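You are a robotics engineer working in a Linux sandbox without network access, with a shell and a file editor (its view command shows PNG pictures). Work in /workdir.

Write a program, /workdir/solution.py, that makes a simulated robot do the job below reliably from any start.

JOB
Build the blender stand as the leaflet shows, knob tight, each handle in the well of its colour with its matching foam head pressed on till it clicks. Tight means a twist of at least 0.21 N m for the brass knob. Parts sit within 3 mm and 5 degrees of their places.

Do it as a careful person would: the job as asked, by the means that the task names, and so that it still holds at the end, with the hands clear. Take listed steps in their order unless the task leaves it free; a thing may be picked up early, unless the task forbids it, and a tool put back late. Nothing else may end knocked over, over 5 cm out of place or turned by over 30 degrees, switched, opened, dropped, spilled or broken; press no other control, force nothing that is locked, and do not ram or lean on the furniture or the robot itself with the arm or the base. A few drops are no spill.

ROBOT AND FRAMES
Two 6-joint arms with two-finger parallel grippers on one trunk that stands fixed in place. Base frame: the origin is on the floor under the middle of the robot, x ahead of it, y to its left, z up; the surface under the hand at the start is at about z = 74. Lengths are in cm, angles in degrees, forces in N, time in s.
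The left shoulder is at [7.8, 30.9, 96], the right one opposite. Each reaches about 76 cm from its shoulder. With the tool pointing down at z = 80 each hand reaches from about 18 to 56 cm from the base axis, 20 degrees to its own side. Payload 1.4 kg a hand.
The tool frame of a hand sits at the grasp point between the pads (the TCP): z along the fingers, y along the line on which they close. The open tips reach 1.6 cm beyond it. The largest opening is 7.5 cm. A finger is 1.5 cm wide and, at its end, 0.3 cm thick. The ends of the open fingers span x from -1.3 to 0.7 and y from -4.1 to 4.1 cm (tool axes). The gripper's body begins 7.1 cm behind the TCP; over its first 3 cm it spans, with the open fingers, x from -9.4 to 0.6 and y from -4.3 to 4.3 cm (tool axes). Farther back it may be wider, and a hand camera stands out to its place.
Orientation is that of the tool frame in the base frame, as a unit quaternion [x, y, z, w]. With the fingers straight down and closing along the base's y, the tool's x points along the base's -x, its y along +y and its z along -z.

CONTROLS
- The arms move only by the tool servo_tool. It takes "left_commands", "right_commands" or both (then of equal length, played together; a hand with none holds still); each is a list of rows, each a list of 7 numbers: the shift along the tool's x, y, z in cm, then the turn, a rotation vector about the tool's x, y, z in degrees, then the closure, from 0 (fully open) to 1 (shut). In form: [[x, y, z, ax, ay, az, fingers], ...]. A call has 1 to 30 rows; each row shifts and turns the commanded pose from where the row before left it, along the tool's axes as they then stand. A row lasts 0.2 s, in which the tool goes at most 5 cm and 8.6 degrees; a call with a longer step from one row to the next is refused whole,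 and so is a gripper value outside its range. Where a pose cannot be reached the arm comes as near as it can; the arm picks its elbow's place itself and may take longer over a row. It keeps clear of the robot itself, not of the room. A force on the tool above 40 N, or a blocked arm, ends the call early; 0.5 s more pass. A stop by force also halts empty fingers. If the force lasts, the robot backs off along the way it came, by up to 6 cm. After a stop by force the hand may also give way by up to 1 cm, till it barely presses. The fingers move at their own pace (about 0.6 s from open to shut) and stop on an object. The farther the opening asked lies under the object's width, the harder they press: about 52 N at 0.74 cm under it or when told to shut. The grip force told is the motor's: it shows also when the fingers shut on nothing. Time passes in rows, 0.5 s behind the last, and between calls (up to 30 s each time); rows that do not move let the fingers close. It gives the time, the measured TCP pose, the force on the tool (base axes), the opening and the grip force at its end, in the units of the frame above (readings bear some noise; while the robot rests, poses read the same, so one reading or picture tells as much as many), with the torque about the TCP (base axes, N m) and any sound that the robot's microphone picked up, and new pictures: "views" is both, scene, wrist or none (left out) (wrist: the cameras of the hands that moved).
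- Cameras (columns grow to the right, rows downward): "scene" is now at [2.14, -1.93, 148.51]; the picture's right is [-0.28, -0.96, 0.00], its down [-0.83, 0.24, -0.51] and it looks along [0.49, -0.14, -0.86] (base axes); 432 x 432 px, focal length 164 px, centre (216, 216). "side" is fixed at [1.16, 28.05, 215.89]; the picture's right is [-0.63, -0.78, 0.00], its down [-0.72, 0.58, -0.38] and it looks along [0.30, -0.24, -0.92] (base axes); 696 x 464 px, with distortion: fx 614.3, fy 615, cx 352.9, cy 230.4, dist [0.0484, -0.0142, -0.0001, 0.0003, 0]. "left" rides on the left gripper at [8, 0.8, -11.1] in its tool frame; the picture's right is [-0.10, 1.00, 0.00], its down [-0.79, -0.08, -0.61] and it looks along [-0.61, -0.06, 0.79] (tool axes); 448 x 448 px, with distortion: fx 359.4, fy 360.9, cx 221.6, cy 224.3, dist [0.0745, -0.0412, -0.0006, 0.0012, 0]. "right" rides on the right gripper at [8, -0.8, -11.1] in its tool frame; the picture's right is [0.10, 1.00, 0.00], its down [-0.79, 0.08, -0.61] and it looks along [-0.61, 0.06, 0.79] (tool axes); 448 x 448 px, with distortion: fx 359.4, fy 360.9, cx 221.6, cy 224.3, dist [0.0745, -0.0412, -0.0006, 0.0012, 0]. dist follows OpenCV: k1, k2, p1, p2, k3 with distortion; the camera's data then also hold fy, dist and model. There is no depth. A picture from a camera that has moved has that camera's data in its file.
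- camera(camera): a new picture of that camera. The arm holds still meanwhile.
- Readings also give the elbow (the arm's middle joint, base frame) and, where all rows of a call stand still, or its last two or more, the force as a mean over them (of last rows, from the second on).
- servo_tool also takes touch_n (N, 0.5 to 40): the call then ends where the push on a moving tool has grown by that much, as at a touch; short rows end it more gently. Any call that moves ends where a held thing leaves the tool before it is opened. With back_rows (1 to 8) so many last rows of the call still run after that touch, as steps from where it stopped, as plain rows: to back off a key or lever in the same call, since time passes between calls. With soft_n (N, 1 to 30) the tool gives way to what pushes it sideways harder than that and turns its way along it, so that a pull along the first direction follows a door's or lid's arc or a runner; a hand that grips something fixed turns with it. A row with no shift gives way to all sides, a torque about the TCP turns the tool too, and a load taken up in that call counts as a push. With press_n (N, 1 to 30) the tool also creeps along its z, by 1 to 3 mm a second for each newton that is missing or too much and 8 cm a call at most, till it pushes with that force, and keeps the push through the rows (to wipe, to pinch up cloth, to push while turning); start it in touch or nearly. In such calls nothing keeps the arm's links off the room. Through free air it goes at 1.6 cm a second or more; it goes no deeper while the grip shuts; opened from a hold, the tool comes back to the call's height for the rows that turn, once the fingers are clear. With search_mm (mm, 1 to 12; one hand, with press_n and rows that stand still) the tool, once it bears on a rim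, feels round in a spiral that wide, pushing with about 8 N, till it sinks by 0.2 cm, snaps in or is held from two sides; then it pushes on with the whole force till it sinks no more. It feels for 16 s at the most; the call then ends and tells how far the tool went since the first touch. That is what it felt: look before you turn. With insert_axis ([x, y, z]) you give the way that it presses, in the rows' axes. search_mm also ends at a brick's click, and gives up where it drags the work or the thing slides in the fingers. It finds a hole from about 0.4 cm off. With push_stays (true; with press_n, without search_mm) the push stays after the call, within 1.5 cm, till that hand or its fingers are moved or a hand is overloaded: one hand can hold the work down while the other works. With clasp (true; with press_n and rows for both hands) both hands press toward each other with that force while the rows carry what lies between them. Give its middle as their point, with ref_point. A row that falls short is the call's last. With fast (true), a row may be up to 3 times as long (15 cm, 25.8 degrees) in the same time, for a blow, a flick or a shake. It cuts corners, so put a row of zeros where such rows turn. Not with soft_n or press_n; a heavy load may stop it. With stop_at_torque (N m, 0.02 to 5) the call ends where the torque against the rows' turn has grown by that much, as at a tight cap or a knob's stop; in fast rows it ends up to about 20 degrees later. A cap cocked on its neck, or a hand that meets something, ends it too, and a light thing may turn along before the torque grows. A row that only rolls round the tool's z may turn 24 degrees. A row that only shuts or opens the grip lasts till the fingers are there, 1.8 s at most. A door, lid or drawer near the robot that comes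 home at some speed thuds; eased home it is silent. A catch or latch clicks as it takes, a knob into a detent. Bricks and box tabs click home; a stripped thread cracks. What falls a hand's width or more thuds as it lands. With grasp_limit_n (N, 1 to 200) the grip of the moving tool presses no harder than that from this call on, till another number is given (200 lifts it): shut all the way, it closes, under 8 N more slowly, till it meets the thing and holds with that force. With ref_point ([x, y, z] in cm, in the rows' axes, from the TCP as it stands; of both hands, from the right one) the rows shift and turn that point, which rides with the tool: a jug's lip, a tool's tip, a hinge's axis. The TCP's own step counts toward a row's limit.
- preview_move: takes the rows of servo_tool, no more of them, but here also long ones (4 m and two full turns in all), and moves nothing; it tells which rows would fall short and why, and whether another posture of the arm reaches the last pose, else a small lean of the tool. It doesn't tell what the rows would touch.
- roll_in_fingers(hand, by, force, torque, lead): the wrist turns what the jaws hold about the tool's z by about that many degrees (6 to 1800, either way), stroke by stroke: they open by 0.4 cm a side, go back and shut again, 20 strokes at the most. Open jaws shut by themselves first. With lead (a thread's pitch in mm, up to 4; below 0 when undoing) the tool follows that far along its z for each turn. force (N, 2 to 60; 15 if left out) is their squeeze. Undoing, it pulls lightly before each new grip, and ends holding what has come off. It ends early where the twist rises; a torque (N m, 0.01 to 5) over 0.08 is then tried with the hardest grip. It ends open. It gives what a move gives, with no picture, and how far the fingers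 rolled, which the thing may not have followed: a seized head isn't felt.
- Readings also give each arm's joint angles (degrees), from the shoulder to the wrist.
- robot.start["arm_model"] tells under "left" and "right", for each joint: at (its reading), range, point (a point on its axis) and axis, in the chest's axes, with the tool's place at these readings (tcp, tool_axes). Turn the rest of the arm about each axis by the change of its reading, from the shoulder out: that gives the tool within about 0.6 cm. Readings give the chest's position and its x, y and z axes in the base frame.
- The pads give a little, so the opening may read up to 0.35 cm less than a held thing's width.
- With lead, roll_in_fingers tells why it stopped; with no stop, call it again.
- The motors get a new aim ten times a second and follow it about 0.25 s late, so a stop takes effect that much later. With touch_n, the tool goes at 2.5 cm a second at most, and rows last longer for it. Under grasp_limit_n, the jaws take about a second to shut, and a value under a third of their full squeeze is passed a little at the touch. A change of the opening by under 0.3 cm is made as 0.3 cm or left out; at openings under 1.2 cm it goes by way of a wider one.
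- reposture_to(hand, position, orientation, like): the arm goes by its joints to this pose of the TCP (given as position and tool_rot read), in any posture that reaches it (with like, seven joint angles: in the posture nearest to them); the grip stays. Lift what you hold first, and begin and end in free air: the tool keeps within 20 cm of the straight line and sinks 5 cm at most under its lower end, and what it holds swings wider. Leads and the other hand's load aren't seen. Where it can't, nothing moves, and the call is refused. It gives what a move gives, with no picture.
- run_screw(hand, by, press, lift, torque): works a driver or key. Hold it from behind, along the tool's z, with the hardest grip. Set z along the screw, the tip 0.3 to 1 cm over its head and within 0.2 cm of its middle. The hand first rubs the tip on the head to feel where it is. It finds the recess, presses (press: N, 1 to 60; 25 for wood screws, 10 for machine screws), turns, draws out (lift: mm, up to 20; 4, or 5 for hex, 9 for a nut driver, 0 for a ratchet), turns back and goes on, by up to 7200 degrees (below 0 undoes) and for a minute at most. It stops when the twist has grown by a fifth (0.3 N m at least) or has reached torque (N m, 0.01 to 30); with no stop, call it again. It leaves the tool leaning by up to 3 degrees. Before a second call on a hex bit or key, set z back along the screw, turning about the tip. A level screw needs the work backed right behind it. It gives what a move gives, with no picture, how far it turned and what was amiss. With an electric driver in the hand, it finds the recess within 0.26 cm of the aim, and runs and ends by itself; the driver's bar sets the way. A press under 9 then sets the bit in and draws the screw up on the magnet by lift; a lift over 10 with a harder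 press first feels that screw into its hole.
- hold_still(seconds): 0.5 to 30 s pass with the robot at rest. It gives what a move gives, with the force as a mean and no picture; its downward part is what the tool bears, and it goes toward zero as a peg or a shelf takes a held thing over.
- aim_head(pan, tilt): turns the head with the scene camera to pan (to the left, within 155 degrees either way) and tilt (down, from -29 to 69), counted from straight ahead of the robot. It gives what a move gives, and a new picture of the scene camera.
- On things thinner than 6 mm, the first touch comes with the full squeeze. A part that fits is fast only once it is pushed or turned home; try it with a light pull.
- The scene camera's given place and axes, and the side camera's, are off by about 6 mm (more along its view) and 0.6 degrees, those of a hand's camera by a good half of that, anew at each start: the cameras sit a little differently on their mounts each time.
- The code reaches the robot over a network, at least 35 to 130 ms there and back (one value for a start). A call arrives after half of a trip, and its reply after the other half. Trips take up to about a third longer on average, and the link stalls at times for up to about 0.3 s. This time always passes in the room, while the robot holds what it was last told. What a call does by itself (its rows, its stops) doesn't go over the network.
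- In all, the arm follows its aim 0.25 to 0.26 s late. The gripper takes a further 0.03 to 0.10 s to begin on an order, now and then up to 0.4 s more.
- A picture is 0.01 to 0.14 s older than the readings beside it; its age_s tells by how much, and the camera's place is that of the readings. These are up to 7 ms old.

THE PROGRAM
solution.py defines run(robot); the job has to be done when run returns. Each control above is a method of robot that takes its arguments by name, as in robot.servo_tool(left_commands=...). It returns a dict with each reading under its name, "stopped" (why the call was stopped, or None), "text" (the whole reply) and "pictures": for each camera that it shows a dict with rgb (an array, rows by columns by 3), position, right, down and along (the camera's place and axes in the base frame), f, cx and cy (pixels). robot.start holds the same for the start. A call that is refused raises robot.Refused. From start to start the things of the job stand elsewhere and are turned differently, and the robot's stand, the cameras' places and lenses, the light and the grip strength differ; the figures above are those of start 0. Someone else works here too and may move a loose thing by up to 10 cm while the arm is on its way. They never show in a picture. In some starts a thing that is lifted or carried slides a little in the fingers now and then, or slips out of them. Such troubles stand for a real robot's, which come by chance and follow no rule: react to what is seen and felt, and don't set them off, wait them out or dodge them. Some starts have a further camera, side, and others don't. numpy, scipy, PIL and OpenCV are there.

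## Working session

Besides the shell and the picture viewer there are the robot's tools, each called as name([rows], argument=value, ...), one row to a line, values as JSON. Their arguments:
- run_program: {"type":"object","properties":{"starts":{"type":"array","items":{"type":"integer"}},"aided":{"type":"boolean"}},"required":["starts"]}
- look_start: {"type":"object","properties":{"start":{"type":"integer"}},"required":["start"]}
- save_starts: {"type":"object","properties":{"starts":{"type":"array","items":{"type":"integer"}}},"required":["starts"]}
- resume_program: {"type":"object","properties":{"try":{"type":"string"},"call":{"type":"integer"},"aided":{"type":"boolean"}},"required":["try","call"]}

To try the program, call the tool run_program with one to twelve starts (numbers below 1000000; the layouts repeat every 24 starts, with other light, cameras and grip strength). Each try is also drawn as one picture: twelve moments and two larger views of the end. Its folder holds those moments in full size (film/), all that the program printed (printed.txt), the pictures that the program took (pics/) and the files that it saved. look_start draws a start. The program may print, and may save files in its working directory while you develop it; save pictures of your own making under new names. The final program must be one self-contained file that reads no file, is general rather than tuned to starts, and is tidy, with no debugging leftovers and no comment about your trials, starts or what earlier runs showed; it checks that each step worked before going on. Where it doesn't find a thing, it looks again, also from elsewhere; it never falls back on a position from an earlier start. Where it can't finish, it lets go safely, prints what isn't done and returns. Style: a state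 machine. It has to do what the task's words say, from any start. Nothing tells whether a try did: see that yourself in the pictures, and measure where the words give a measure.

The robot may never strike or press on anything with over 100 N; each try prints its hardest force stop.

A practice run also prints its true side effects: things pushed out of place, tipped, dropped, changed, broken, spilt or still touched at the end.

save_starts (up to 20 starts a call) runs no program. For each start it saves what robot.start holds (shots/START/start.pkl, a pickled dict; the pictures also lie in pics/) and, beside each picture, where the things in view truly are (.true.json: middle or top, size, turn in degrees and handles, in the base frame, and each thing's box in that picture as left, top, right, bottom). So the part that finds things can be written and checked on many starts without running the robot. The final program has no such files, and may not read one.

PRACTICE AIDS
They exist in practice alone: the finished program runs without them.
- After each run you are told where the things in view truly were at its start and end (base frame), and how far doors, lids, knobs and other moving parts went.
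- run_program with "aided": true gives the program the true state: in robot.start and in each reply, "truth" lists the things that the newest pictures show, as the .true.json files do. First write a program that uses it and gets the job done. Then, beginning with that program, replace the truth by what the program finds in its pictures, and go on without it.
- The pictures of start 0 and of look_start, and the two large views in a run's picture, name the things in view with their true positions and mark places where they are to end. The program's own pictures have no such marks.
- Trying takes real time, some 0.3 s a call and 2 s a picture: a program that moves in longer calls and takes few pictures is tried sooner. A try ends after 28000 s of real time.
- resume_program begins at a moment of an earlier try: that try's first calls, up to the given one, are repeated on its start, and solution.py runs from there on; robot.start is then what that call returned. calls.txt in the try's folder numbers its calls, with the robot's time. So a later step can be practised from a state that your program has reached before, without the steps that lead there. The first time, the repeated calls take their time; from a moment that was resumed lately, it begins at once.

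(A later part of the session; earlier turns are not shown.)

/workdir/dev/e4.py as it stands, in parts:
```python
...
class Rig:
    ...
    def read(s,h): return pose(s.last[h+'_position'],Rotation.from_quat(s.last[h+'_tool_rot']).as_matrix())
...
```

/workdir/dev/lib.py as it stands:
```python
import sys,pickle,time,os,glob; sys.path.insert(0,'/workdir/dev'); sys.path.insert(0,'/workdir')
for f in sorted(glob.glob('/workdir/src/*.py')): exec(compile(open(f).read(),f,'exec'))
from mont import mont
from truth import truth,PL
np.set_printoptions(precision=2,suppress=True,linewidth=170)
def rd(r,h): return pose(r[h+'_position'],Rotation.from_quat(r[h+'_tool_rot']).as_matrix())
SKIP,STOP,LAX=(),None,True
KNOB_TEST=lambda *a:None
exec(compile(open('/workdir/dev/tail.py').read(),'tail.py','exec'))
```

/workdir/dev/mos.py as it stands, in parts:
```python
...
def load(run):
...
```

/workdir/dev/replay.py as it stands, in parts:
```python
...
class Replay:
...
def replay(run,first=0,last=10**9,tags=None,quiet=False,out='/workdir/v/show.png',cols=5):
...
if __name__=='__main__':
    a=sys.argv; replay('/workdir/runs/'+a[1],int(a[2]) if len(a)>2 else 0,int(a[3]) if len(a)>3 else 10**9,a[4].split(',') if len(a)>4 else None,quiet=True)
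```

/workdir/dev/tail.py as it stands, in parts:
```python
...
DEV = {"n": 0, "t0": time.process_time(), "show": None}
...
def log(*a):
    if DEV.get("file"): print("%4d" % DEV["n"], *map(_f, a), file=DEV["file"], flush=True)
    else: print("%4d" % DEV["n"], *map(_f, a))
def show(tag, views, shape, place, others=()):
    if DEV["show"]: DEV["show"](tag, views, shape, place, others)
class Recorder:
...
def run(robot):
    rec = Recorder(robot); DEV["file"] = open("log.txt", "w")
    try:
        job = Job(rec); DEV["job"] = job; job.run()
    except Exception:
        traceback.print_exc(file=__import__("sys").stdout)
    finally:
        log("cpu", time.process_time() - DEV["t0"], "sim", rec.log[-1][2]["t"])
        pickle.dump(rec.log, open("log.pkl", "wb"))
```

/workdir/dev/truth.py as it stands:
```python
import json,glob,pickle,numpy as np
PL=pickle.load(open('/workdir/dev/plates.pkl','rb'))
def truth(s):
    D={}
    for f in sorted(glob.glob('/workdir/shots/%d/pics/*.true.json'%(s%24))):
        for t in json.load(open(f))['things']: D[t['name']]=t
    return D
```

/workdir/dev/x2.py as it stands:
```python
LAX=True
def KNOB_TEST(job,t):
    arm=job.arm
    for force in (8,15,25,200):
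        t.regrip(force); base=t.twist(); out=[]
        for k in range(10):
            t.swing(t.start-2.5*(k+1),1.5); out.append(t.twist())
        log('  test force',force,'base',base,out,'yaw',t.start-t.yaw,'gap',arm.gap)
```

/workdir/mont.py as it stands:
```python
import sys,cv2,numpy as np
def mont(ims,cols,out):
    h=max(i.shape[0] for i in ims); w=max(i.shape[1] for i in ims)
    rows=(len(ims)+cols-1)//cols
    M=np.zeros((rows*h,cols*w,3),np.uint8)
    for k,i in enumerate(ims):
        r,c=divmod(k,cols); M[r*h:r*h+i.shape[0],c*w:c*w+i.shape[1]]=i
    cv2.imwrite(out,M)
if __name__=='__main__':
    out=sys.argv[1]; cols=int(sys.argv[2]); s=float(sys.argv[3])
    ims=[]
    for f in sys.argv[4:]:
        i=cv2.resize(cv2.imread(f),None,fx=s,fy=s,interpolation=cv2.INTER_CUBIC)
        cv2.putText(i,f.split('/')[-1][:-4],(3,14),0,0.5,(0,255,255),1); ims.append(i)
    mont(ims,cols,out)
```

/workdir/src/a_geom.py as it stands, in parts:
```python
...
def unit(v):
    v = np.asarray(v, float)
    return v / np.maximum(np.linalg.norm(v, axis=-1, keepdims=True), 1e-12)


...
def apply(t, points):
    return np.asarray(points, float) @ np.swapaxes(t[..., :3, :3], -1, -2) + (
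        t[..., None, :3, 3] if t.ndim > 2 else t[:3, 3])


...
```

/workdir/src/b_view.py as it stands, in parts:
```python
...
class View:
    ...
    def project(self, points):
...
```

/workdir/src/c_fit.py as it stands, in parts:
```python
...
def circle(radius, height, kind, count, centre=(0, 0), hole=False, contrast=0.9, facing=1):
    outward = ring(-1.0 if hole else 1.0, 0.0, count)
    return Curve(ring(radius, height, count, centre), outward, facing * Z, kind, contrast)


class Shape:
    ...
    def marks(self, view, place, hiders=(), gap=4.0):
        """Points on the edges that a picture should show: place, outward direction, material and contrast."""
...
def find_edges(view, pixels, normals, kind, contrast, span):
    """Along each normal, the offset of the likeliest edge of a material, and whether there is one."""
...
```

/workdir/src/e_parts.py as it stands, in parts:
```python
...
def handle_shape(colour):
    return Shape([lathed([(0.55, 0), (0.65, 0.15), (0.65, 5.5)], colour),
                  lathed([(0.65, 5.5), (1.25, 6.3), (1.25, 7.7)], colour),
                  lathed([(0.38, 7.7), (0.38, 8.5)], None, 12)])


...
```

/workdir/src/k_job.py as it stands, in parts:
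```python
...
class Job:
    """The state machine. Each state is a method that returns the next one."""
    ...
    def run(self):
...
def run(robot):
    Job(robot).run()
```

run_program(starts=[3,7,9,13,18,20])

```text
start 3: the program ran to its end; ended at 820 s after 543 calls; force stops 0; side effects: none; picture: runs/015_start3/film.png
truly, at the start (base frame, cm): thick spacer middle [53.4, 20.2, 76.5], turned 153.0 degrees; holed disc middle [54.8, -41.1, 76.0], turned -176.0 degrees; slim sleeve middle [31.8, 0.0, 76.8], turned -103.0 degrees; red blender handle middle [36.3, 26.7, 79.0], turned 131.0 degrees; orange blender handle middle [31.4, -5.7, 79.0], turned 161.0 degrees; yellow blender handle middle [40.8, 8.7, 79.0], turned 110.0 degrees; green blender handle middle [63.3, 10.3, 79.0], turned -4.0 degrees; teal blender handle middle [31.9, 8.7, 79.0], turned -177.0 degrees; blue blender handle middle [49.3, 8.9, 79.0], turned 39.0 degrees; purple blender handle middle [42.8, 18.9, 79.0], turned 87.0 degrees; pink blender handle middle [48.1, 13.8, 79.0], turned 16.0 degrees; brass knob middle [36.6, 2.1, 75.8], turned 75.0 degrees; red foam head middle [57.7, -22.6, 75.9], turned 8.0 degrees; orange foam head middle [40.5, -37.5, 75.9], turned -90.0 degrees; yellow foam head middle [38.5, -26.4, 75.9], turned 173.0 degrees; green foam head middle [42.0, -22.2, 75.9], turned 1.0 degrees
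truly, at the end (base frame, cm): thick spacer middle [50.9, -6.8, 78.3], turned 179.0 degrees; holed disc middle [54.8, -41.1, 76.0], turned -176.0 degrees; slim sleeve middle [31.8, 0.0, 76.8], turned -103.0 degrees; red blender handle middle [36.3, 26.7, 79.0], turned 131.0 degrees; orange blender handle middle [31.4, -5.7, 79.0], turned 161.0 degrees; yellow blender handle middle [40.8, 8.7, 79.0], turned 110.0 degrees; green blender handle middle [63.3, 10.3, 79.0], turned -4.0 degrees; teal blender handle middle [31.9, 8.7, 79.0], turned -177.0 degrees; blue blender handle middle [49.3, 8.9, 79.0], turned 39.0 degrees; purple blender handle middle [42.8, 18.9, 79.0], turned 87.0 degrees; pink blender handle middle [48.1, 13.8, 79.0], turned 16.0 degrees; brass knob middle [36.6, 2.1, 75.8], turned 75.0 degrees; red foam head middle [57.7, -22.6, 75.9], turned 8.0 degrees; orange foam head middle [40.5, -37.5, 75.9], turned -90.0 degrees; yellow foam head middle [38.5, -26.4, 75.9], turned 173.0 degrees; green foam head middle [42.0, -22.2, 75.9], turned 1.0 degrees
Trouble: the spacer isn't where it was.
Trouble: the spacer isn't in its place.
Trouble: the spacer doesn't go into its place.
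Trouble: the spacer doesn't go into its place.
Trouble: the spacer isn't in its place.
Trouble: the spacer isn't in its place.
Not done: spacer, disc, sleeve, knob, teal handle, blue handle, purple handle, pink handle, red handle, orange handle, yellow handle, green handle, teal head, blue head, purple head, pink head, red head, orange head, yellow head, green head.

start 7: the program ran to its end; ended at 405 s after 254 calls; force stops 0; side effects: none; picture: runs/015_start7/film.png
truly, at the start (base frame, cm): thick spacer middle [56.0, 28.7, 76.5], turned -52.0 degrees; holed disc middle [49.5, -20.5, 76.0], turned -90.0 degrees; slim sleeve middle [50.3, 27.9, 76.8], turned -104.0 degrees; red blender handle middle [34.1, 28.8, 79.0], turned 67.0 degrees; orange blender handle middle [36.9, 24.3, 79.0], turned -90.0 degrees; yellow blender handle middle [34.1, 16.8, 79.0], turned 36.0 degrees; green blender handle middle [43.2, 23.1, 79.0], turned 124.0 degrees; teal blender handle middle [45.1, 31.3, 79.0], turned -41.0 degrees; blue blender handle middle [46.1, 17.8, 79.0], turned 155.0 degrees; purple blender handle middle [29.0, 37.8, 78.2], turned 27.0 degrees; pink blender handle middle [27.5, 18.4, 79.0], turned 52.0 degrees; brass knob middle [53.0, 18.0, 75.8], turned -90.0 degrees; red foam head middle [23.8, 4.2, 75.6], turned 153.0 degrees; orange foam head middle [35.0, -31.8, 75.7], turned -176.0 degrees; yellow foam head middle [30.0, -5.3, 75.9], turned -140.0 degrees; green foam head middle [29.5, -20.7, 75.9], turned -1.0 degrees
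truly, at the end (base frame, cm): thick spacer middle [46.1, 3.1, 78.3], turned -90.0 degrees; holed disc middle [46.1, 3.1, 81.2], turned -89.0 degrees; slim sleeve middle [46.1, 3.1, 84.4], turned -179.0 degrees; red blender handle middle [34.1, 28.8, 79.0], turned 67.0 degrees; orange blender handle middle [36.9, 24.3, 79.0], turned -90.0 degrees; yellow blender handle middle [34.1, 16.8, 79.0], turned 36.0 degrees; green blender handle middle [43.2, 23.1, 79.0], turned 124.0 degrees; teal blender handle middle [45.1, 31.3, 79.0], turned -41.0 degrees; blue blender handle middle [46.1, 17.8, 79.0], turned 155.0 degrees; purple blender handle middle [29.0, 37.8, 78.2], turned 27.0 degrees; pink blender handle middle [27.5, 18.4, 79.0], turned 52.0 degrees; brass knob middle [46.1, 3.1, 88.0], turned -67.0 degrees; red foam head middle [23.8, 4.2, 75.6], turned 153.0 degrees; orange foam head middle [35.0, -31.8, 75.7], turned -176.0 degrees; yellow foam head middle [30.0, -5.3, 75.9], turned -140.0 degrees; green foam head middle [29.5, -20.7, 75.9], turned -1.0 degrees
Trouble: a move was refused (row 1 steps farther than a row can; nothing moved).
Trouble: a move was refused (row 1 steps farther than a row can; nothing moved).
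Trouble: a move was refused (row 1 steps farther than a row can; nothing moved).
Trouble: a move was refused (row 1 steps farther than a row can; nothing moved).
Trouble: a move was refused (row 1 steps farther than a row can; nothing moved).
Trouble: a move was refused (row 1 steps farther than a row can; nothing moved).
Trouble: no free way for the left arm.
Trouble: no free way for the left arm.
Trouble: no free way for the left arm.
Trouble: no free way for the left arm.
Trouble: no free way for the left arm.
Trouble: no free way for the left arm.

start 9: the program ran to its end; ended at 322 s after 188 calls; force stops 0; side effects: none; picture: runs/015_start9/film.png
truly, at the start (base frame, cm): thick spacer middle [61.9, 27.7, 76.5], turned -92.0 degrees; holed disc middle [54.1, -22.0, 76.0], turned -38.0 degrees; slim sleeve middle [47.7, 29.2, 76.8], turned 32.0 degrees; red blender handle middle [53.0, 31.0, 79.0], turned -138.0 degrees; orange blender handle middle [31.4, 33.2, 79.0], turned -66.0 degrees; yellow blender handle middle [40.9, 17.3, 79.0], turned -14.0 degrees; green blender handle middle [38.6, 34.6, 79.0], turned 127.0 degrees; teal blender handle middle [63.2, 15.6, 79.0], turned -42.0 degrees; blue blender handle middle [50.3, 17.4, 79.0], turned 11.0 degrees; purple blender handle middle [30.2, 12.9, 79.0], turned -158.0 degrees; pink blender handle middle [52.2, 22.8, 79.0], turned 70.0 degrees; brass knob middle [55.2, 17.2, 75.8], turned 152.0 degrees; red foam head middle [29.3, -27.1, 75.7], turned -92.0 degrees; orange foam head middle [30.4, -4.6, 75.9], turned -160.0 degrees; yellow foam head middle [40.5, -9.5, 75.9], turned -90.0 degrees; green foam head middle [30.8, -14.0, 75.9], turned 170.0 degrees
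truly, at the end (base frame, cm): thick spacer middle [51.0, 3.0, 78.3], turned -92.0 degrees; holed disc middle [51.0, 3.0, 81.2], turned -1.0 degrees; slim sleeve middle [47.7, 29.2, 76.8], turned 32.0 degrees; red blender handle middle [53.0, 31.0, 79.0], turned -138.0 degrees; orange blender handle middle [31.4, 33.2, 79.0], turned -66.0 degrees; yellow blender handle middle [40.9, 17.3, 79.0], turned -14.0 degrees; green blender handle middle [38.6, 34.6, 79.0], turned 127.0 degrees; teal blender handle middle [63.2, 15.6, 79.0], turned -42.0 degrees; blue blender handle middle [50.3, 17.4, 79.0], turned 11.0 degrees; purple blender handle middle [30.2, 12.9, 79.0], turned -158.0 degrees; pink blender handle middle [52.2, 22.8, 79.0], turned 70.0 degrees; brass knob middle [55.2, 17.2, 75.8], turned 152.0 degrees; red foam head middle [29.3, -27.1, 75.7], turned -92.0 degrees; orange foam head middle [30.4, -4.6, 75.9], turned -160.0 degrees; yellow foam head middle [40.5, -9.5, 75.9], turned -90.0 degrees; green foam head middle [30.8, -14.0, 75.9], turned 170.0 degrees
Trouble: no way to take the sleeve.
Trouble: the sleeve isn't where it was.
Trouble: no way to take the sleeve.
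Trouble: no way to take the sleeve.
Trouble: no way to take the sleeve.
Trouble: no way to take the sleeve.
Not done: sleeve, knob, teal handle, blue handle, purple handle, pink handle, red handle, orange handle, yellow handle, green handle, teal head, blue head, purple head, pink head, red head, orange head, yellow head, green head.

start 13: the program ran to its end; ended at 2550 s after 1591 calls; force stops 0; side effects: none; picture: runs/015_start13/film.png
truly, at the start (base frame, cm): thick spacer middle [58.3, 15.2, 76.5], turned -29.0 degrees; holed disc middle [53.6, -30.8, 76.0], turned -177.0 degrees; slim sleeve middle [46.2, 17.4, 76.8], turned -96.0 degrees; red blender handle middle [51.2, 9.9, 79.0], turned 77.0 degrees; orange blender handle middle [34.2, 17.6, 79.0], turned -66.0 degrees; yellow blender handle middle [30.5, 2.2, 79.0], turned -90.0 degrees; green blender handle middle [42.1, 11.0, 79.0], turned -75.0 degrees; teal blender handle middle [25.8, 5.3, 79.0], turned 37.0 degrees; blue blender handle middle [44.9, 4.4, 79.0], turned -90.0 degrees; purple blender handle middle [34.1, 13.1, 79.0], turned -1.0 degrees; pink blender handle middle [60.0, 4.1, 78.2], turned 60.0 degrees; brass knob middle [53.0, 3.0, 75.8], turned -90.0 degrees; red foam head middle [39.4, -25.7, 75.9], turned -124.0 degrees; orange foam head middle [33.8, -35.5, 75.9], turned -166.0 degrees; yellow foam head middle [28.3, -12.7, 75.9], turned -157.0 degrees; green foam head middle [30.8, -27.7, 75.9], turned 57.0 degrees
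truly, at the end (base frame, cm): thick spacer middle [46.1, -11.9, 78.3], turned -90.0 degrees; holed disc middle [46.1, -11.9, 81.2], turned 179.0 degrees; slim sleeve middle [46.0, -11.9, 84.4], turned -91.0 degrees; red blender handle middle [51.3, 9.9, 79.0], turned 77.0 degrees; orange blender handle middle [34.3, 17.6, 79.0], turned -66.0 degrees; yellow blender handle middle [30.6, 2.3, 79.0], turned -90.0 degrees; green blender handle middle [50.5, -16.2, 80.2], turned -55.0 degrees; teal blender handle middle [25.9, 5.3, 79.0], turned 37.0 degrees; blue blender handle middle [45.0, 4.4, 79.0], turned -90.0 degrees; purple blender handle middle [34.2, 13.1, 79.0], turned -1.0 degrees; pink blender handle middle [60.0, 4.1, 78.2], turned 60.0 degrees; brass knob middle [46.1, -11.9, 87.4], turned -117.0 degrees; red foam head middle [39.5, -25.7, 75.9], turned -124.0 degrees; orange foam head middle [33.9, -35.5, 75.9], turned -166.0 degrees; green foam head middle [30.9, -27.7, 75.9], turned 57.0 degrees; teal foam head middle [24.7, -47.0, 75.6], turned -178.0 degrees
Trouble: the teal handle is nowhere to be seen.
Trouble: the green handle isn't in the hand as it should be.
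Trouble: the green handle isn't in the hand as it should be.
Trouble: the green handle isn't in the hand as it should be.
Trouble: the green handle doesn't go into its place.
Trouble: the green handle isn't in the hand as it should be.
Trouble: the green handle isn't in the hand as it should be.
Trouble: the green handle isn't in the hand as it should be.
Trouble: the green handle isn't in the hand as it should be.
Trouble: the green handle doesn't go into its place.
Trouble: the green handle isn't in the hand as it should be.
Trouble: the green handle isn't in the hand as it should be.
Trouble: the green handle isn't in its place.

start 18: the program ran to its end; ended at 445 s after 272 calls; force stops 0; side effects: stand knob is still touched; picture: runs/015_start18/film.png
truly, at the start (base frame, cm): thick spacer middle [47.4, 14.9, 76.5], turned 1.0 degrees; holed disc middle [46.4, -20.2, 76.0], turned 0.0 degrees; slim sleeve middle [58.0, 16.0, 76.8], turned 15.0 degrees; red blender handle middle [57.8, 21.0, 79.0], turned 100.0 degrees; orange blender handle middle [25.5, 29.8, 79.0], turned -84.0 degrees; yellow blender handle middle [29.3, 6.2, 79.0], turned -54.0 degrees; green blender handle middle [50.4, 27.0, 79.0], turned -128.0 degrees; teal blender handle middle [26.1, 23.8, 79.0], turned 170.0 degrees; blue blender handle middle [40.0, 12.2, 79.0], turned -90.0 degrees; purple blender handle middle [45.1, 27.0, 79.0], turned -115.0 degrees; pink blender handle middle [46.7, 19.5, 79.0], turned -31.0 degrees; brass knob middle [51.8, 12.8, 75.8], turned -178.0 degrees; red foam head middle [35.6, -32.0, 75.9], turned 32.0 degrees; orange foam head middle [24.5, -36.9, 75.6], turned -31.0 degrees; yellow foam head middle [23.8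, -11.4, 75.6], turned 111.0 degrees; green foam head middle [33.1, -26.8, 75.9], turned 94.0 degrees
truly, at the end (base frame, cm): thick spacer middle [46.2, -2.1, 78.4], turned 0.0 degrees; holed disc middle [46.2, -2.0, 81.3], turned -1.0 degrees; slim sleeve middle [46.2, -2.1, 84.5], turned -1.0 degrees; red blender handle middle [57.8, 21.0, 79.0], turned 100.0 degrees; orange blender handle middle [25.5, 29.8, 79.0], turned -85.0 degrees; yellow blender handle middle [29.3, 6.2, 79.0], turned -54.0 degrees; green blender handle middle [50.4, 27.0, 79.0], turned -128.0 degrees; teal blender handle middle [26.1, 23.8, 79.0], turned 170.0 degrees; blue blender handle middle [40.0, 12.2, 79.0], turned -90.0 degrees; purple blender handle middle [45.1, 27.0, 79.0], turned -115.0 degrees; pink blender handle middle [46.7, 19.5, 79.0], turned -31.0 degrees; brass knob middle [46.2, -2.1, 88.0], turned 121.0 degrees; red foam head middle [35.6, -32.0, 75.9], turned 32.0 degrees; orange foam head middle [24.5, -36.9, 75.6], turned -32.0 degrees; yellow foam head middle [23.8, -11.4, 75.6], turned 111.0 degrees; green foam head middle [33.1, -26.8, 75.9], turned 94.0 degrees
Trouble: a move was refused (row 1 steps farther than a row can; nothing moved).
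Trouble: no free way for the left arm.
Trouble: no free way for the left arm.
Trouble: no free way for the left arm.
Trouble: no free way for the left arm.
Trouble: no free way for the left arm.
Trouble: no free way for the left arm.
Trouble: no free way for the left arm.
Trouble: no free way for the left arm.
Trouble: no free way for the left arm.
Trouble: no free way for the left arm.
Trouble: no free way for the left arm.

start 20: the program ran to its end; ended at 998 s after 713 calls; force stops 0; side effects: none; picture: runs/015_start20/film.png
truly, at the start (base frame, cm): thick spacer middle [59.8, 34.9, 76.5], turned -53.0 degrees; holed disc middle [54.5, -20.5, 76.0], turned -90.0 degrees; slim sleeve middle [60.4, 25.0, 76.8], turned 93.0 degrees; red blender handle middle [38.1, 32.2, 79.0], turned 86.0 degrees; orange blender handle middle [40.2, 28.1, 79.0], turned -8.0 degrees; yellow blender handle middle [35.1, 7.0, 79.0], turned -118.0 degrees; green blender handle middle [48.3, 22.5, 79.0], turned -104.0 degrees; teal blender handle middle [32.4, 25.0, 79.0], turned -5.0 degrees; blue blender handle middle [36.3, 13.1, 79.0], turned -99.0 degrees; purple blender handle middle [38.2, -7.3, 79.0], turned -47.0 degrees; pink blender handle middle [53.4, 23.8, 79.0], turned 176.0 degrees; brass knob middle [54.8, 17.2, 75.8], turned 22.0 degrees; red foam head middle [31.9, -15.9, 75.9], turned -9.0 degrees; orange foam head middle [43.8, -32.0, 75.6], turned -97.0 degrees; yellow foam head middle [29.1, -22.7, 75.6], turned -99.0 degrees; green foam head middle [30.2, -7.3, 75.9], turned -60.0 degrees
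truly, at the end (base frame, cm): thick spacer middle [51.2, 3.2, 78.3], turned -89.0 degrees; holed disc middle [52.3, -21.5, 76.0], turned -68.0 degrees; slim sleeve middle [60.5, 25.1, 76.8], turned 93.0 degrees; red blender handle middle [38.2, 32.3, 79.0], turned 86.0 degrees; orange blender handle middle [40.3, 28.2, 79.0], turned -8.0 degrees; yellow blender handle middle [35.2, 7.1, 79.0], turned -118.0 degrees; green blender handle middle [48.4, 22.6, 79.0], turned -104.0 degrees; teal blender handle middle [32.5, 25.1, 79.0], turned -5.0 degrees; blue blender handle middle [36.4, 13.2, 79.0], turned -99.0 degrees; purple blender handle middle [38.3, -7.2, 79.0], turned -47.0 degrees; pink blender handle middle [53.5, 23.9, 79.0], turned 176.0 degrees; brass knob middle [54.9, 17.3, 75.8], turned 22.0 degrees; red foam head middle [32.0, -15.8, 75.9], turned -9.0 degrees; orange foam head middle [43.9, -32.0, 75.6], turned -99.0 degrees; yellow foam head middle [29.2, -22.6, 75.6], turned -99.0 degrees; green foam head middle [30.3, -7.2, 75.9], turned -60.0 degrees
Trouble: the disc doesn't go into its place.
Trouble: the disc doesn't go into its place.
Trouble: the disc doesn't go into its place.
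Trouble: the disc doesn't go into its place.
Trouble: the disc doesn't go into its place.
Trouble: a move was refused (row 1 steps farther than a row can; nothing moved).
Not done: disc, sleeve, knob, teal handle, blue handle, purple handle, pink handle, red handle, orange handle, yellow handle, green handle, teal head, blue head, purple head, pink head, red head, orange head, yellow head, green head.
```

```bash
cd /workdir; cat > lg.sh <<'E'
#!/bin/bash
# lg.sh RUN first last [all]
awk -v a=$2 -v b=$3 '$1>=a && $1<=b' runs/$1/log.txt | if [ -z "$4" ]; then grep -v "^ *[0-9]* *to \|-- \|^ *[0-9]* found"; else cat; fi | cut -c1-${W:-190}
E
chmod +x lg.sh; sed -i 's/^def run(robot):\n    rec/XX/' dev/tail.py; python - <<'E'
s=open('/workdir/dev/tail.py').read()
s=s.replace('''    rec = Recorder(robot); DEV["file"] = open("log.txt", "w")''','''    rec = Recorder(robot); DEV["file"] = open("log.txt", "w")
    import builtins; globals()["print"] = lambda *a, **k: builtins.print(*a, **k) if k else log("PRINT", *a)''')
s=s.replace('''traceback.print_exc(file=__import__("sys").stdout)''','''log("CRASH", traceback.format_exc()); builtins.print("CRASH")''')
open('/workdir/dev/tail.py','w').write(s)
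E
grep -n "stroke\|test force\|turner\|TEXT\|check knob" runs/015_start13/log.txt | cut -d: -f2- | cut -c1-170 | awk 'NR<4 || NR>12' | head -30
```

```text
 253   turner 30.00 -35.00
 255   stroke 34.68 False twist 0.07 F [1.78 -2.06 2.61] miss [-0.02 0.01 0.01 -0.16 -0.13 0.09] gap 2.92
 261   stroke 99.19 False twist 0.20 F [-6.37 6.10 0.72] miss [-0.07 0.00 -0.28 -0.10 -0.32 0.06] gap 2.94
 321   stroke 743.09 False twist 0.14 F [-2.28 1.18 1.02] miss [0.36 -0.01 0.20 0.17 0.74 -0.09] gap 2.89
 327   stroke 807.64 False twist 0.23 F [-9.60 7.82 -0.15] miss [0.30 0.04 0.26 0.12 0.75 -0.06] gap 2.89
 333   stroke 871.84 False twist 0.19 F [-8.79 8.00 0.15] miss [0.13 0.01 0.13 0.04 0.28 -0.02] gap 2.94
 339   stroke 936.25 False twist 0.20 F [-8.66 7.04 0.01] miss [-0.14 0.05 -0.11 -0.15 0.03 0.09] gap 2.92
 345   stroke 1000.49 False twist 0.12 F [-2.48 0.67 1.02] miss [-0.25 0.06 -0.22 -0.02 -0.50 0.01] gap 2.97
 351   stroke 1065.05 False twist 0.27 F [-9.19 7.49 -0.07] miss [0.10 0.04 -0.02 0.03 0.01 -0.01] gap 2.94
 357   stroke 1129.35 False twist 0.22 F [-8.96 7.59 0.02] miss [0.23 0.06 0.16 0.28 0.59 -0.15] gap 2.94
 363   stroke 1193.69 False twist 0.22 F [-8.46 6.90 -0.11] miss [0.09 0.04 0.10 0.11 0.17 -0.06] gap 2.89
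 369   stroke 1258.11 False twist 0.09 F [-1.24 1.05 2.73] miss [0.08 -0.01 -0.03 0.15 0.12 -0.09] gap 2.86
 375   stroke 1322.51 False twist 0.17 F [-5.34 4.11 0.51] miss [-0.08 0.05 -0.05 -0.18 -0.06 0.10] gap 2.94
 381   stroke 1387.03 False twist 0.24 F [-9.85 7.74 -2.06] miss [0.11 0.06 0.15 -0.14 0.33 0.08] gap 2.94
 387   stroke 1451.53 False twist 0.21 F [-8.78 6.87 -0.15] miss [-0.18 0.07 -0.01 -0.01 -0.09 0.00] gap 2.97
 393   stroke 1515.90 False twist 0.23 F [-9.77 8.50 -3.90] miss [0.20 0.01 -0.03 -0.28 0.56 0.16] gap 2.94
 399   stroke 1580.68 False twist 0.11 F [0.29 -1.12 4.19] miss [-0.26 0.02 -0.16 -0.14 -0.76 0.08] gap 2.94
 405   stroke 1644.94 False twist 0.20 F [-5.54 4.09 0.39] miss [0.26 0.01 0.12 -0.06 0.53 0.04] gap 2.89
 411   stroke 1709.09 False twist 0.16 F [-3.58 2.54 0.80] miss [0.02 0.01 -0.04 0.01 0.28 -0.00] gap 2.86
 417   stroke 1773.54 False twist 0.18 F [-3.62 2.34 -0.04] miss [0.23 0.02 0.06 0.03 0.48 -0.01] gap 2.97
 423   stroke 1837.91 False twist 0.27 F [-9.89 8.14 0.15] miss [0.35 0.06 0.17 0.04 0.83 -0.02] gap 2.92
 429   stroke 1902.51 False twist 0.22 F [-9.30 7.73 -0.32] miss [0.06 0.01 0.03 0.01 0.18 -0.01] gap 2.97
 435   stroke 1966.89 False twist 0.11 F [1.19 -1.79 2.05] miss [0.06 0.03 0.15 0.23 0.14 -0.13] gap 2.94
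 441   stroke 2031.35 False twist 0.10 F [1.66 -2.24 1.60] miss [0.23 -0.05 0.09 0.28 0.41 -0.15] gap 2.94
 447   stroke 2095.96 False twist 0.17 F [-7.63 6.08 -0.10] miss [-0.13 0.05 -0.08 0.23 -0.02 -0.13] gap 2.92
 453   stroke 2160.62 False twist 0.19 F [-8.82 7.81 -0.20] miss [0.00 0.02 0.01 0.02 0.46 -0.01] gap 2.86
 459   stroke 2224.94 False twist 0.15 F [0.86 -1.50 1.41] miss [0.16 0.01 -0.00 -0.07 0.68 0.04] gap 2.94
 465   stroke 2289.10 False twist 0.29 F [-10.18 8.04 -0.03] miss [-0.05 0.00 0.10 0.05 -0.08 -0.03] gap 2.92
 471   stroke 2353.26 False twist 0.26 F [-9.38 7.63 0.17] miss [-0.37 0.06 -0.10 -0.01 -0.44 0.00] gap 2.92
 477    TEXT stopped in row 6 (left hand): the torque grew by the amount asked; the commanded pose is now the measured one [stopped in row 6 (left hand): the torque grew 
```

```bash
cd /workdir; ./lg.sh 015_start3 0 200; grep -c PECK runs/015*/log.txt
```

```text
  52 plate [51.39 -7.15 76.61] -0.36 17 [[-0.16 0.40 0.26 -1.17 -0.53 -1.81] [-0.45 0.10 0.27 -0.70 0.14 2.29]]
  57 inspect spacer [53.66 20.26 74.75] slope 0.05 yaw -27.42 share 0.96 91 like 0.91 [0.95 0.94]
  57 pick left cost 1.01 angles [-6.74 39.08 107.12 -1.98 19.11 24.47] tilt 39.95
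  60 hover [0.00 0.00 0.00] share 0.00 0
  60 TROUBLE the spacer isn't where it was
  65 inspect spacer [53.66 20.26 74.75] slope 0.05 yaw -3.69 share 0.00 0 like 0.00 [0.00 0.00 0.00]
  71 seek 0.96 [54.93 12.23 74.93] 0.00
  75 inspect spacer [54.88 11.99 74.79] slope 0.04 yaw -44.30 share 0.99 76 like 0.83 [0.86 0.85]
  75 pick left cost 5.03 angles [-8.33 69.84 47.30 64.05 49.96 91.52] tilt 49.97
  78 hover [0.11 0.23 0.08] share 0.51 48
  82 grasp: miss [0.11 0.00 0.03 0.08 0.06 -0.45] gap 2.67 of 2.80 force [-4.78 -0.15 1.57] moved [-0.00 0.13 -0.04 -0.15 0.01 0.10]
  84 held [0.15 -0.06 -0.44 -0.03 0.93 -0.12] share 0.97 56
  84 put True [51.39 -7.15 76.61] angles [-36.02 48.55 90.30 -7.96 14.02 13.58] tilt 50.57
  85 observer 97.06 [-20.13 -15.45 9.23]
  90   sight: change [-0.13 0.03 0.15 0.17 0.04 -0.46] share 0.97 87 at [-0.08 -0.08 12.49 0.19 -0.11 -0.34] [0.10 0.10]
  95   sight: change [-0.05 -0.08 0.01 0.36 -0.10 0.13] share 0.94 97 at [0.01 -0.09 11.47 0.42 -0.07 0.22] [0.10 0.10]
 125 check spacer [0.00 0.00 0.00] slope 0.00 yaw 0.00 share 0.00 0 [0.10 0.10]
 125 TROUBLE the spacer isn't in its place
 131 inspect spacer [51.76 -6.95 76.58] slope 7.04 yaw -13.68 share 0.98 58 like 0.76 [0.63 0.63 0.69]
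 131 pick right cost 0.87 angles [26.73 36.82 112.23 -16.09 0.05 0.22] tilt 47.04
 134 hover [-0.08 -0.05 0.01] share 0.94 46
 138 grasp: miss [-0.01 0.04 0.09 -0.12 -0.13 -0.19] gap 2.67 of 2.80 force [-0.29 -0.21 4.04] moved [0.00 -0.07 0.04 0.19 -0.11 -0.02]
 140 held [-0.13 -0.24 0.03 -3.72 4.10 0.13] share 0.95 38
 140 put True [51.39 -7.15 76.61] angles [23.80 37.20 109.75 -11.39 -10.98 -10.83] tilt 45.50
 141 observer -101.72 [-12.69 21.97 9.23]
 146   sight: change [-0.17 0.02 0.07 -1.50 1.31 -0.12] share 0.90 73 at [-0.19 -0.02 12.36 -1.60 1.34 -0.11] [0.10 0.10]
 151   sight: change [0.02 -0.00 -0.02 0.25 0.10 1.05] share 0.89 75 at [0.01 0.01 11.53 0.08 0.17 1.25] [0.10 0.10]
 162   PECK 1
 172   PECK 2
 183   PECK 3
 195   PECK 4
runs/015_start13/log.txt:60
runs/015_start18/log.txt:1
runs/015_start20/log.txt:45
runs/015_start3/log.txt:19
runs/015_start7/log.txt:0
runs/015_start9/log.txt:0
```

```bash
cd /workdir; W=230 ./lg.sh 015_start13 476 620 | grep -v "TEXT"; ./lg.sh 015_start13 620 760 | head -60
```

```text
 477   stroke 2377.44 True twist -0.22 F [-1.70 2.10 -0.10] miss [-0.12 -0.20 0.03 0.86 -0.43 -0.50] gap 2.92
 492   test force 8 base 0.08 [0.16 0.17 0.17 0.11 0.09 0.06 0.10 0.17 0.22 0.23] yaw 23.80 gap 2.92
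 507   test force 15 base 0.10 [0.26 0.23 0.17 0.14 0.11 0.12 0.17 0.26 0.38 0.33] yaw 23.46 gap 2.89
 522   test force 25 base -0.06 [0.32 0.31 0.22 0.20 0.19 0.06 0.09 0.21 0.25 0.40] yaw 23.42 gap 2.83
 537   test force 200 base -0.15 [0.38 0.48 0.52 0.61 0.53 0.45 0.40 0.34 0.20 0.09] yaw 24.83 gap 2.86
 540 check knob [0.01 -0.00 0.06] slope 0.16 yaw 14.44 share 0.68 92 [0.10 0.10]
 545 inspect teal handle [23.62 -47.17 72.22] slope 4.98 yaw 0.02 share 0.38 31 like 0.35 [0.35 0.45 0.68]
 551 seek 0.57 [25.42 -48.04 74.19] 31.84
 555 inspect teal handle [23.77 -47.50 72.05] slope 8.01 yaw 0.03 share 0.41 31 like 0.37 [0.58 0.23 0.81]
 585 seek 0.70 [25.11 -48.40 74.42] 44.80
 589 inspect teal handle [23.90 -47.85 71.98] slope 11.82 yaw 0.39 share 0.47 34 like 0.37 [0.61 0.23 0.82]
 589 seek 0.64 [23.01 -45.62 73.85] 0.00
 593 inspect teal handle [23.92 -47.78 72.23] slope 12.71 yaw -0.20 share 0.40 29 like 0.38 [0.45 0.23 0.76]
 593 seek 0.46 [51.14 34.74 74.41] 51.99
 598 inspect teal handle [45.79 41.05 73.92] slope 78.79 yaw 29.58 share 0.12 16 like 0.42 [0.26 0.23 0.45]
 598 seek 0.42 [69.59 35.65 75.52] 93.11
 602 inspect teal handle [68.39 35.33 77.54] slope 110.90 yaw -58.67 share 0.20 26 like 0.42 [0.49 0.23 0.54]
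 602 TROUBLE the teal handle is nowhere to be seen
 608 inspect green handle [28.92 -33.56 79.69] slope 122.22 yaw -9.98 share 0.35 36 like 0.57 [0.51 0.00 0.00]
 614 seek 0.45 [29.28 -27.90 74.65] 0.00
 618 inspect green handle [33.53 -28.80 74.63] slope 35.29 yaw 7.68 share 0.23 15 like 0.34 [0.47 0.61 0.81]
 648 seek 0.58 [32.72 -29.26 75.13] 42.52
 652 inspect green handle [33.67 -30.56 74.46] slope 47.45 yaw 12.30 share 0.20 15 like 0.57 [0.50 0.00 0.00]
 652 seek 0.52 [44.45 10.52 75.00] 21.58
 657 inspect green handle [41.60 11.40 74.78] slope 0.00 yaw 0.00 share 0.62 61 like 0.63 [0.73 0.66 0.67]
 657 pick right cost 0.48 angles [49.25 53.79 62.04 39.16 -0.32 -0.68] tilt 25.00
 661 hover [0.43 0.09 0.07] share 0.51 39
 665 grasp: miss [-0.02 -0.02 0.00 0.20 0.01 -0.23] gap 2.43 of 2.50 force [2.37 3.42 3.72] moved [-0.01 -0.02 0.05 -0.27 -0.14 0.05]
 667   slid? [0.49 0.73 -1.00 -2.32 2.24 0.19] 0.45 30 was 0.47 33
 667   slid? [0.03 0.11 -0.06 -0.35 0.22 0.01] 0.50 35 was 0.47 33
 667 held [-0.04 0.02 0.05 -0.04 0.12 -0.05] share 0.47 33
 667 put True [50.09 -16.19 75.39] angles [20.37 37.14 89.82 34.34 17.29 42.39] tilt 25.26
 668 observer -70.35 [0.00 27.19 12.68]
 673   slid? [-0.20 -0.07 0.41 0.52 -0.93 -0.12] 0.57 73 was 0.56 72
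 673   slid? [-0.20 -0.07 0.20 0.58 -0.85 -0.60] 0.45 58 was 0.56 72
 673   sight: change [-0.20 -0.08 0.40 0.41 -0.84 -0.49] share 0.56 72 at [-0.22 -0.04 6.93 0.45 -0.94 -0.41] [0.10 0.10]
 679   slid? [-0.11 -0.05 -0.05 -0.46 0.74 -0.04] 0.54 69 was 0.55 71
 679   slid? [-0.12 -0.06 -0.06 -0.63 0.90 -0.00] 0.55 70 was 0.55 71
 679   sight: change [-0.12 -0.06 -0.06 -0.61 0.86 -0.03] share 0.55 71 at [-0.13 -0.02 5.71 -0.42 0.88 0.03] [0.10 0.10]
 697   PECK 1
 706   PECK 2
 716   PECK 3
 726   PECK 4
 735   PECK 5
 739   slid? [0.13 -0.14 -0.08 -0.63 -0.09 0.29] 0.39 21 was 0.36 19
 739   slid? [0.62 0.69 -0.68 8.97 -7.28 0.09] 0.16 10 was 0.36 19
 739 TROUBLE the green handle isn't in the hand as it should be
 741   slid? [0.71 0.74 -1.39 2.92 0.06 -0.40] 0.43 30 was 0.58 42
 741   slid? [0.56 0.39 -0.99 -2.49 2.12 -0.53] 0.50 35 was 0.58 42
 741 held [0.10 -0.23 -0.05 -0.16 0.14 0.19] share 0.58 42
 741 put True [50.09 -16.19 75.39] angles [19.83 37.01 91.02 31.27 15.47 36.56] tilt 25.63
 743 observer -67.34 [-3.40 25.86 6.99]
 748   slid? [-0.14 0.14 0.09 -0.48 0.02 -0.28] 0.63 84 was 0.63 85
 748   slid? [-0.14 0.14 0.08 -0.55 0.09 0.06] 0.63 84 was 0.63 85
 748   sight: change [-0.14 0.14 0.08 -0.52 0.03 0.01] share 0.63 85 at [-0.14 0.21 6.72 -0.39 0.29 -0.18] [0.10 0.10]
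 753   slid? [0.03 0.02 -0.01 0.22 -0.05 0.07] 0.58 78 was 0.60 81
 753   slid? [0.04 0.03 -0.00 0.29 -0.07 -0.15] 0.58 78 was 0.60 81
 753   sight: change [0.03 0.02 -0.01 0.14 0.02 -0.27] share 0.60 81 at [0.07 -0.01 5.77 0.06 0.24 -0.41] [0.10 0.10]
```

```bash
cd /workdir/dev; cat > rp.py <<'E'
from replay import *
import lib
exec(open('x2.py').read(),vars(lib))
a=sys.argv; replay('/workdir/runs/'+a[1],int(a[2]),int(a[3]),a[4].split(',') if len(a)>4 else None,quiet=True)
E
python rp.py 015_start13 653 755 >/dev/null; grep found ../runs/015_start13/log.txt | head -9
```

```text
  52 found disc 0.94 [53.33 -30.78 75.85] 0.00
  52 found teal handle 0.53 [24.70 -47.19 77.66] 48.88
  52 found blue handle 0.93 [44.63 4.67 79.20] 0.00
  52 found purple handle 0.67 [33.72 13.42 79.12] 0.00
  52 found pink handle 0.81 [59.82 4.45 78.27] 0.00
  52 found red handle 0.84 [50.91 10.21 78.93] 0.00
  52 found orange handle 0.56 [31.13 -35.18 77.74] 127.43
  52 found yellow handle 0.72 [30.04 2.55 79.07] 0.00
  52 found green handle 0.45 [30.39 -29.76 75.80] 85.04
```

View /workdir/v/show.png

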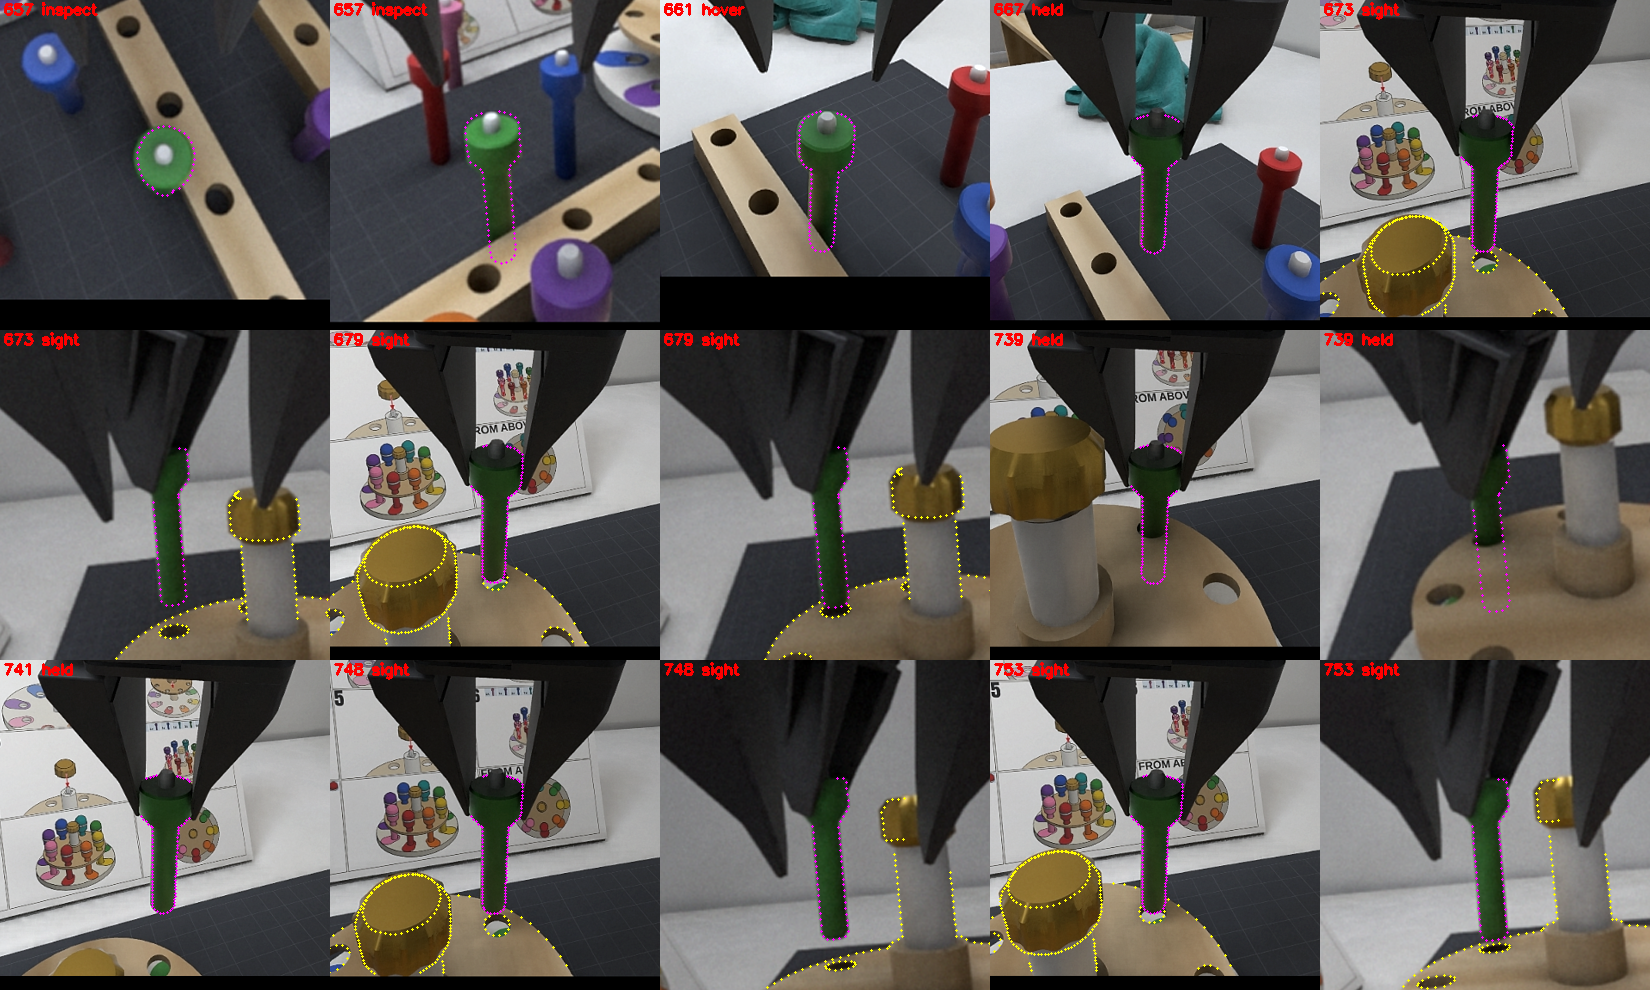

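```bash
cd /workdir/dev; cat > h1.py <<'E'
from replay import *
import lib
exec(open('x2.py').read(),vars(lib))
got=[]
job=Job(Replay('/workdir/runs/015_start13',760))
DEV['show']=lambda tag,views,shape,place,others: got.append((DEV['n'],tag,views,place)) if DEV['n']>653 else None
vars(lib)['log']=lambda *a:None
try: job.run()
except End: pass
pickle.dump((got,job.bench.plate),open('/tmp/h.pkl','wb'))
E
python h1.py >/dev/null; cat > h2.py <<'E'
from replay import *
got,plate=pickle.load(open('/tmp/h.pkl','rb'))
sh=handle_shape('green'); ims=[]
for n,tag,views,place in [got[1],got[2],got[3],got[6],got[7]]:
  for v in views[:1]:
    c=apply(place,4.2*Z); px=v.project(c); k=900/2/(5*v.focal[0]/np.linalg.norm(c-v.eye))
    M=np.array([[-k,0,165+k*px[0]],[0,-k,450+k*px[1]]])
    im=cv2.warpAffine(np.clip(255*(v.rgb/255)**.6,0,255).astype(np.uint8)[...,::-1].copy(),M,(330,900),flags=cv2.INTER_CUBIC)
    for pts,out,kind,con in sh.marks(v,place,v.hands):
        p=v.project(apply(place,pts)); nn=unit(v.project(apply(place,pts+.01*out))-p); off,ok=find_edges(v,p,nn,kind,con,3)
        for a,b,o in zip(p,p+nn*off[:,None],ok):
            cv2.circle(im,tuple(np.rint(a@M[:,:2].T+M[:,2]).astype(int).tolist()),1,(255,0,255),-1)
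            if o: cv2.circle(im,tuple(np.rint(b@M[:,:2].T+M[:,2]).astype(int).tolist()),2,(0,255,255),-1)
    ims.append(im)
cv2.imwrite('/workdir/v/show.png',np.hstack(ims))
E
python h2.py
```

```text
(no output)
```

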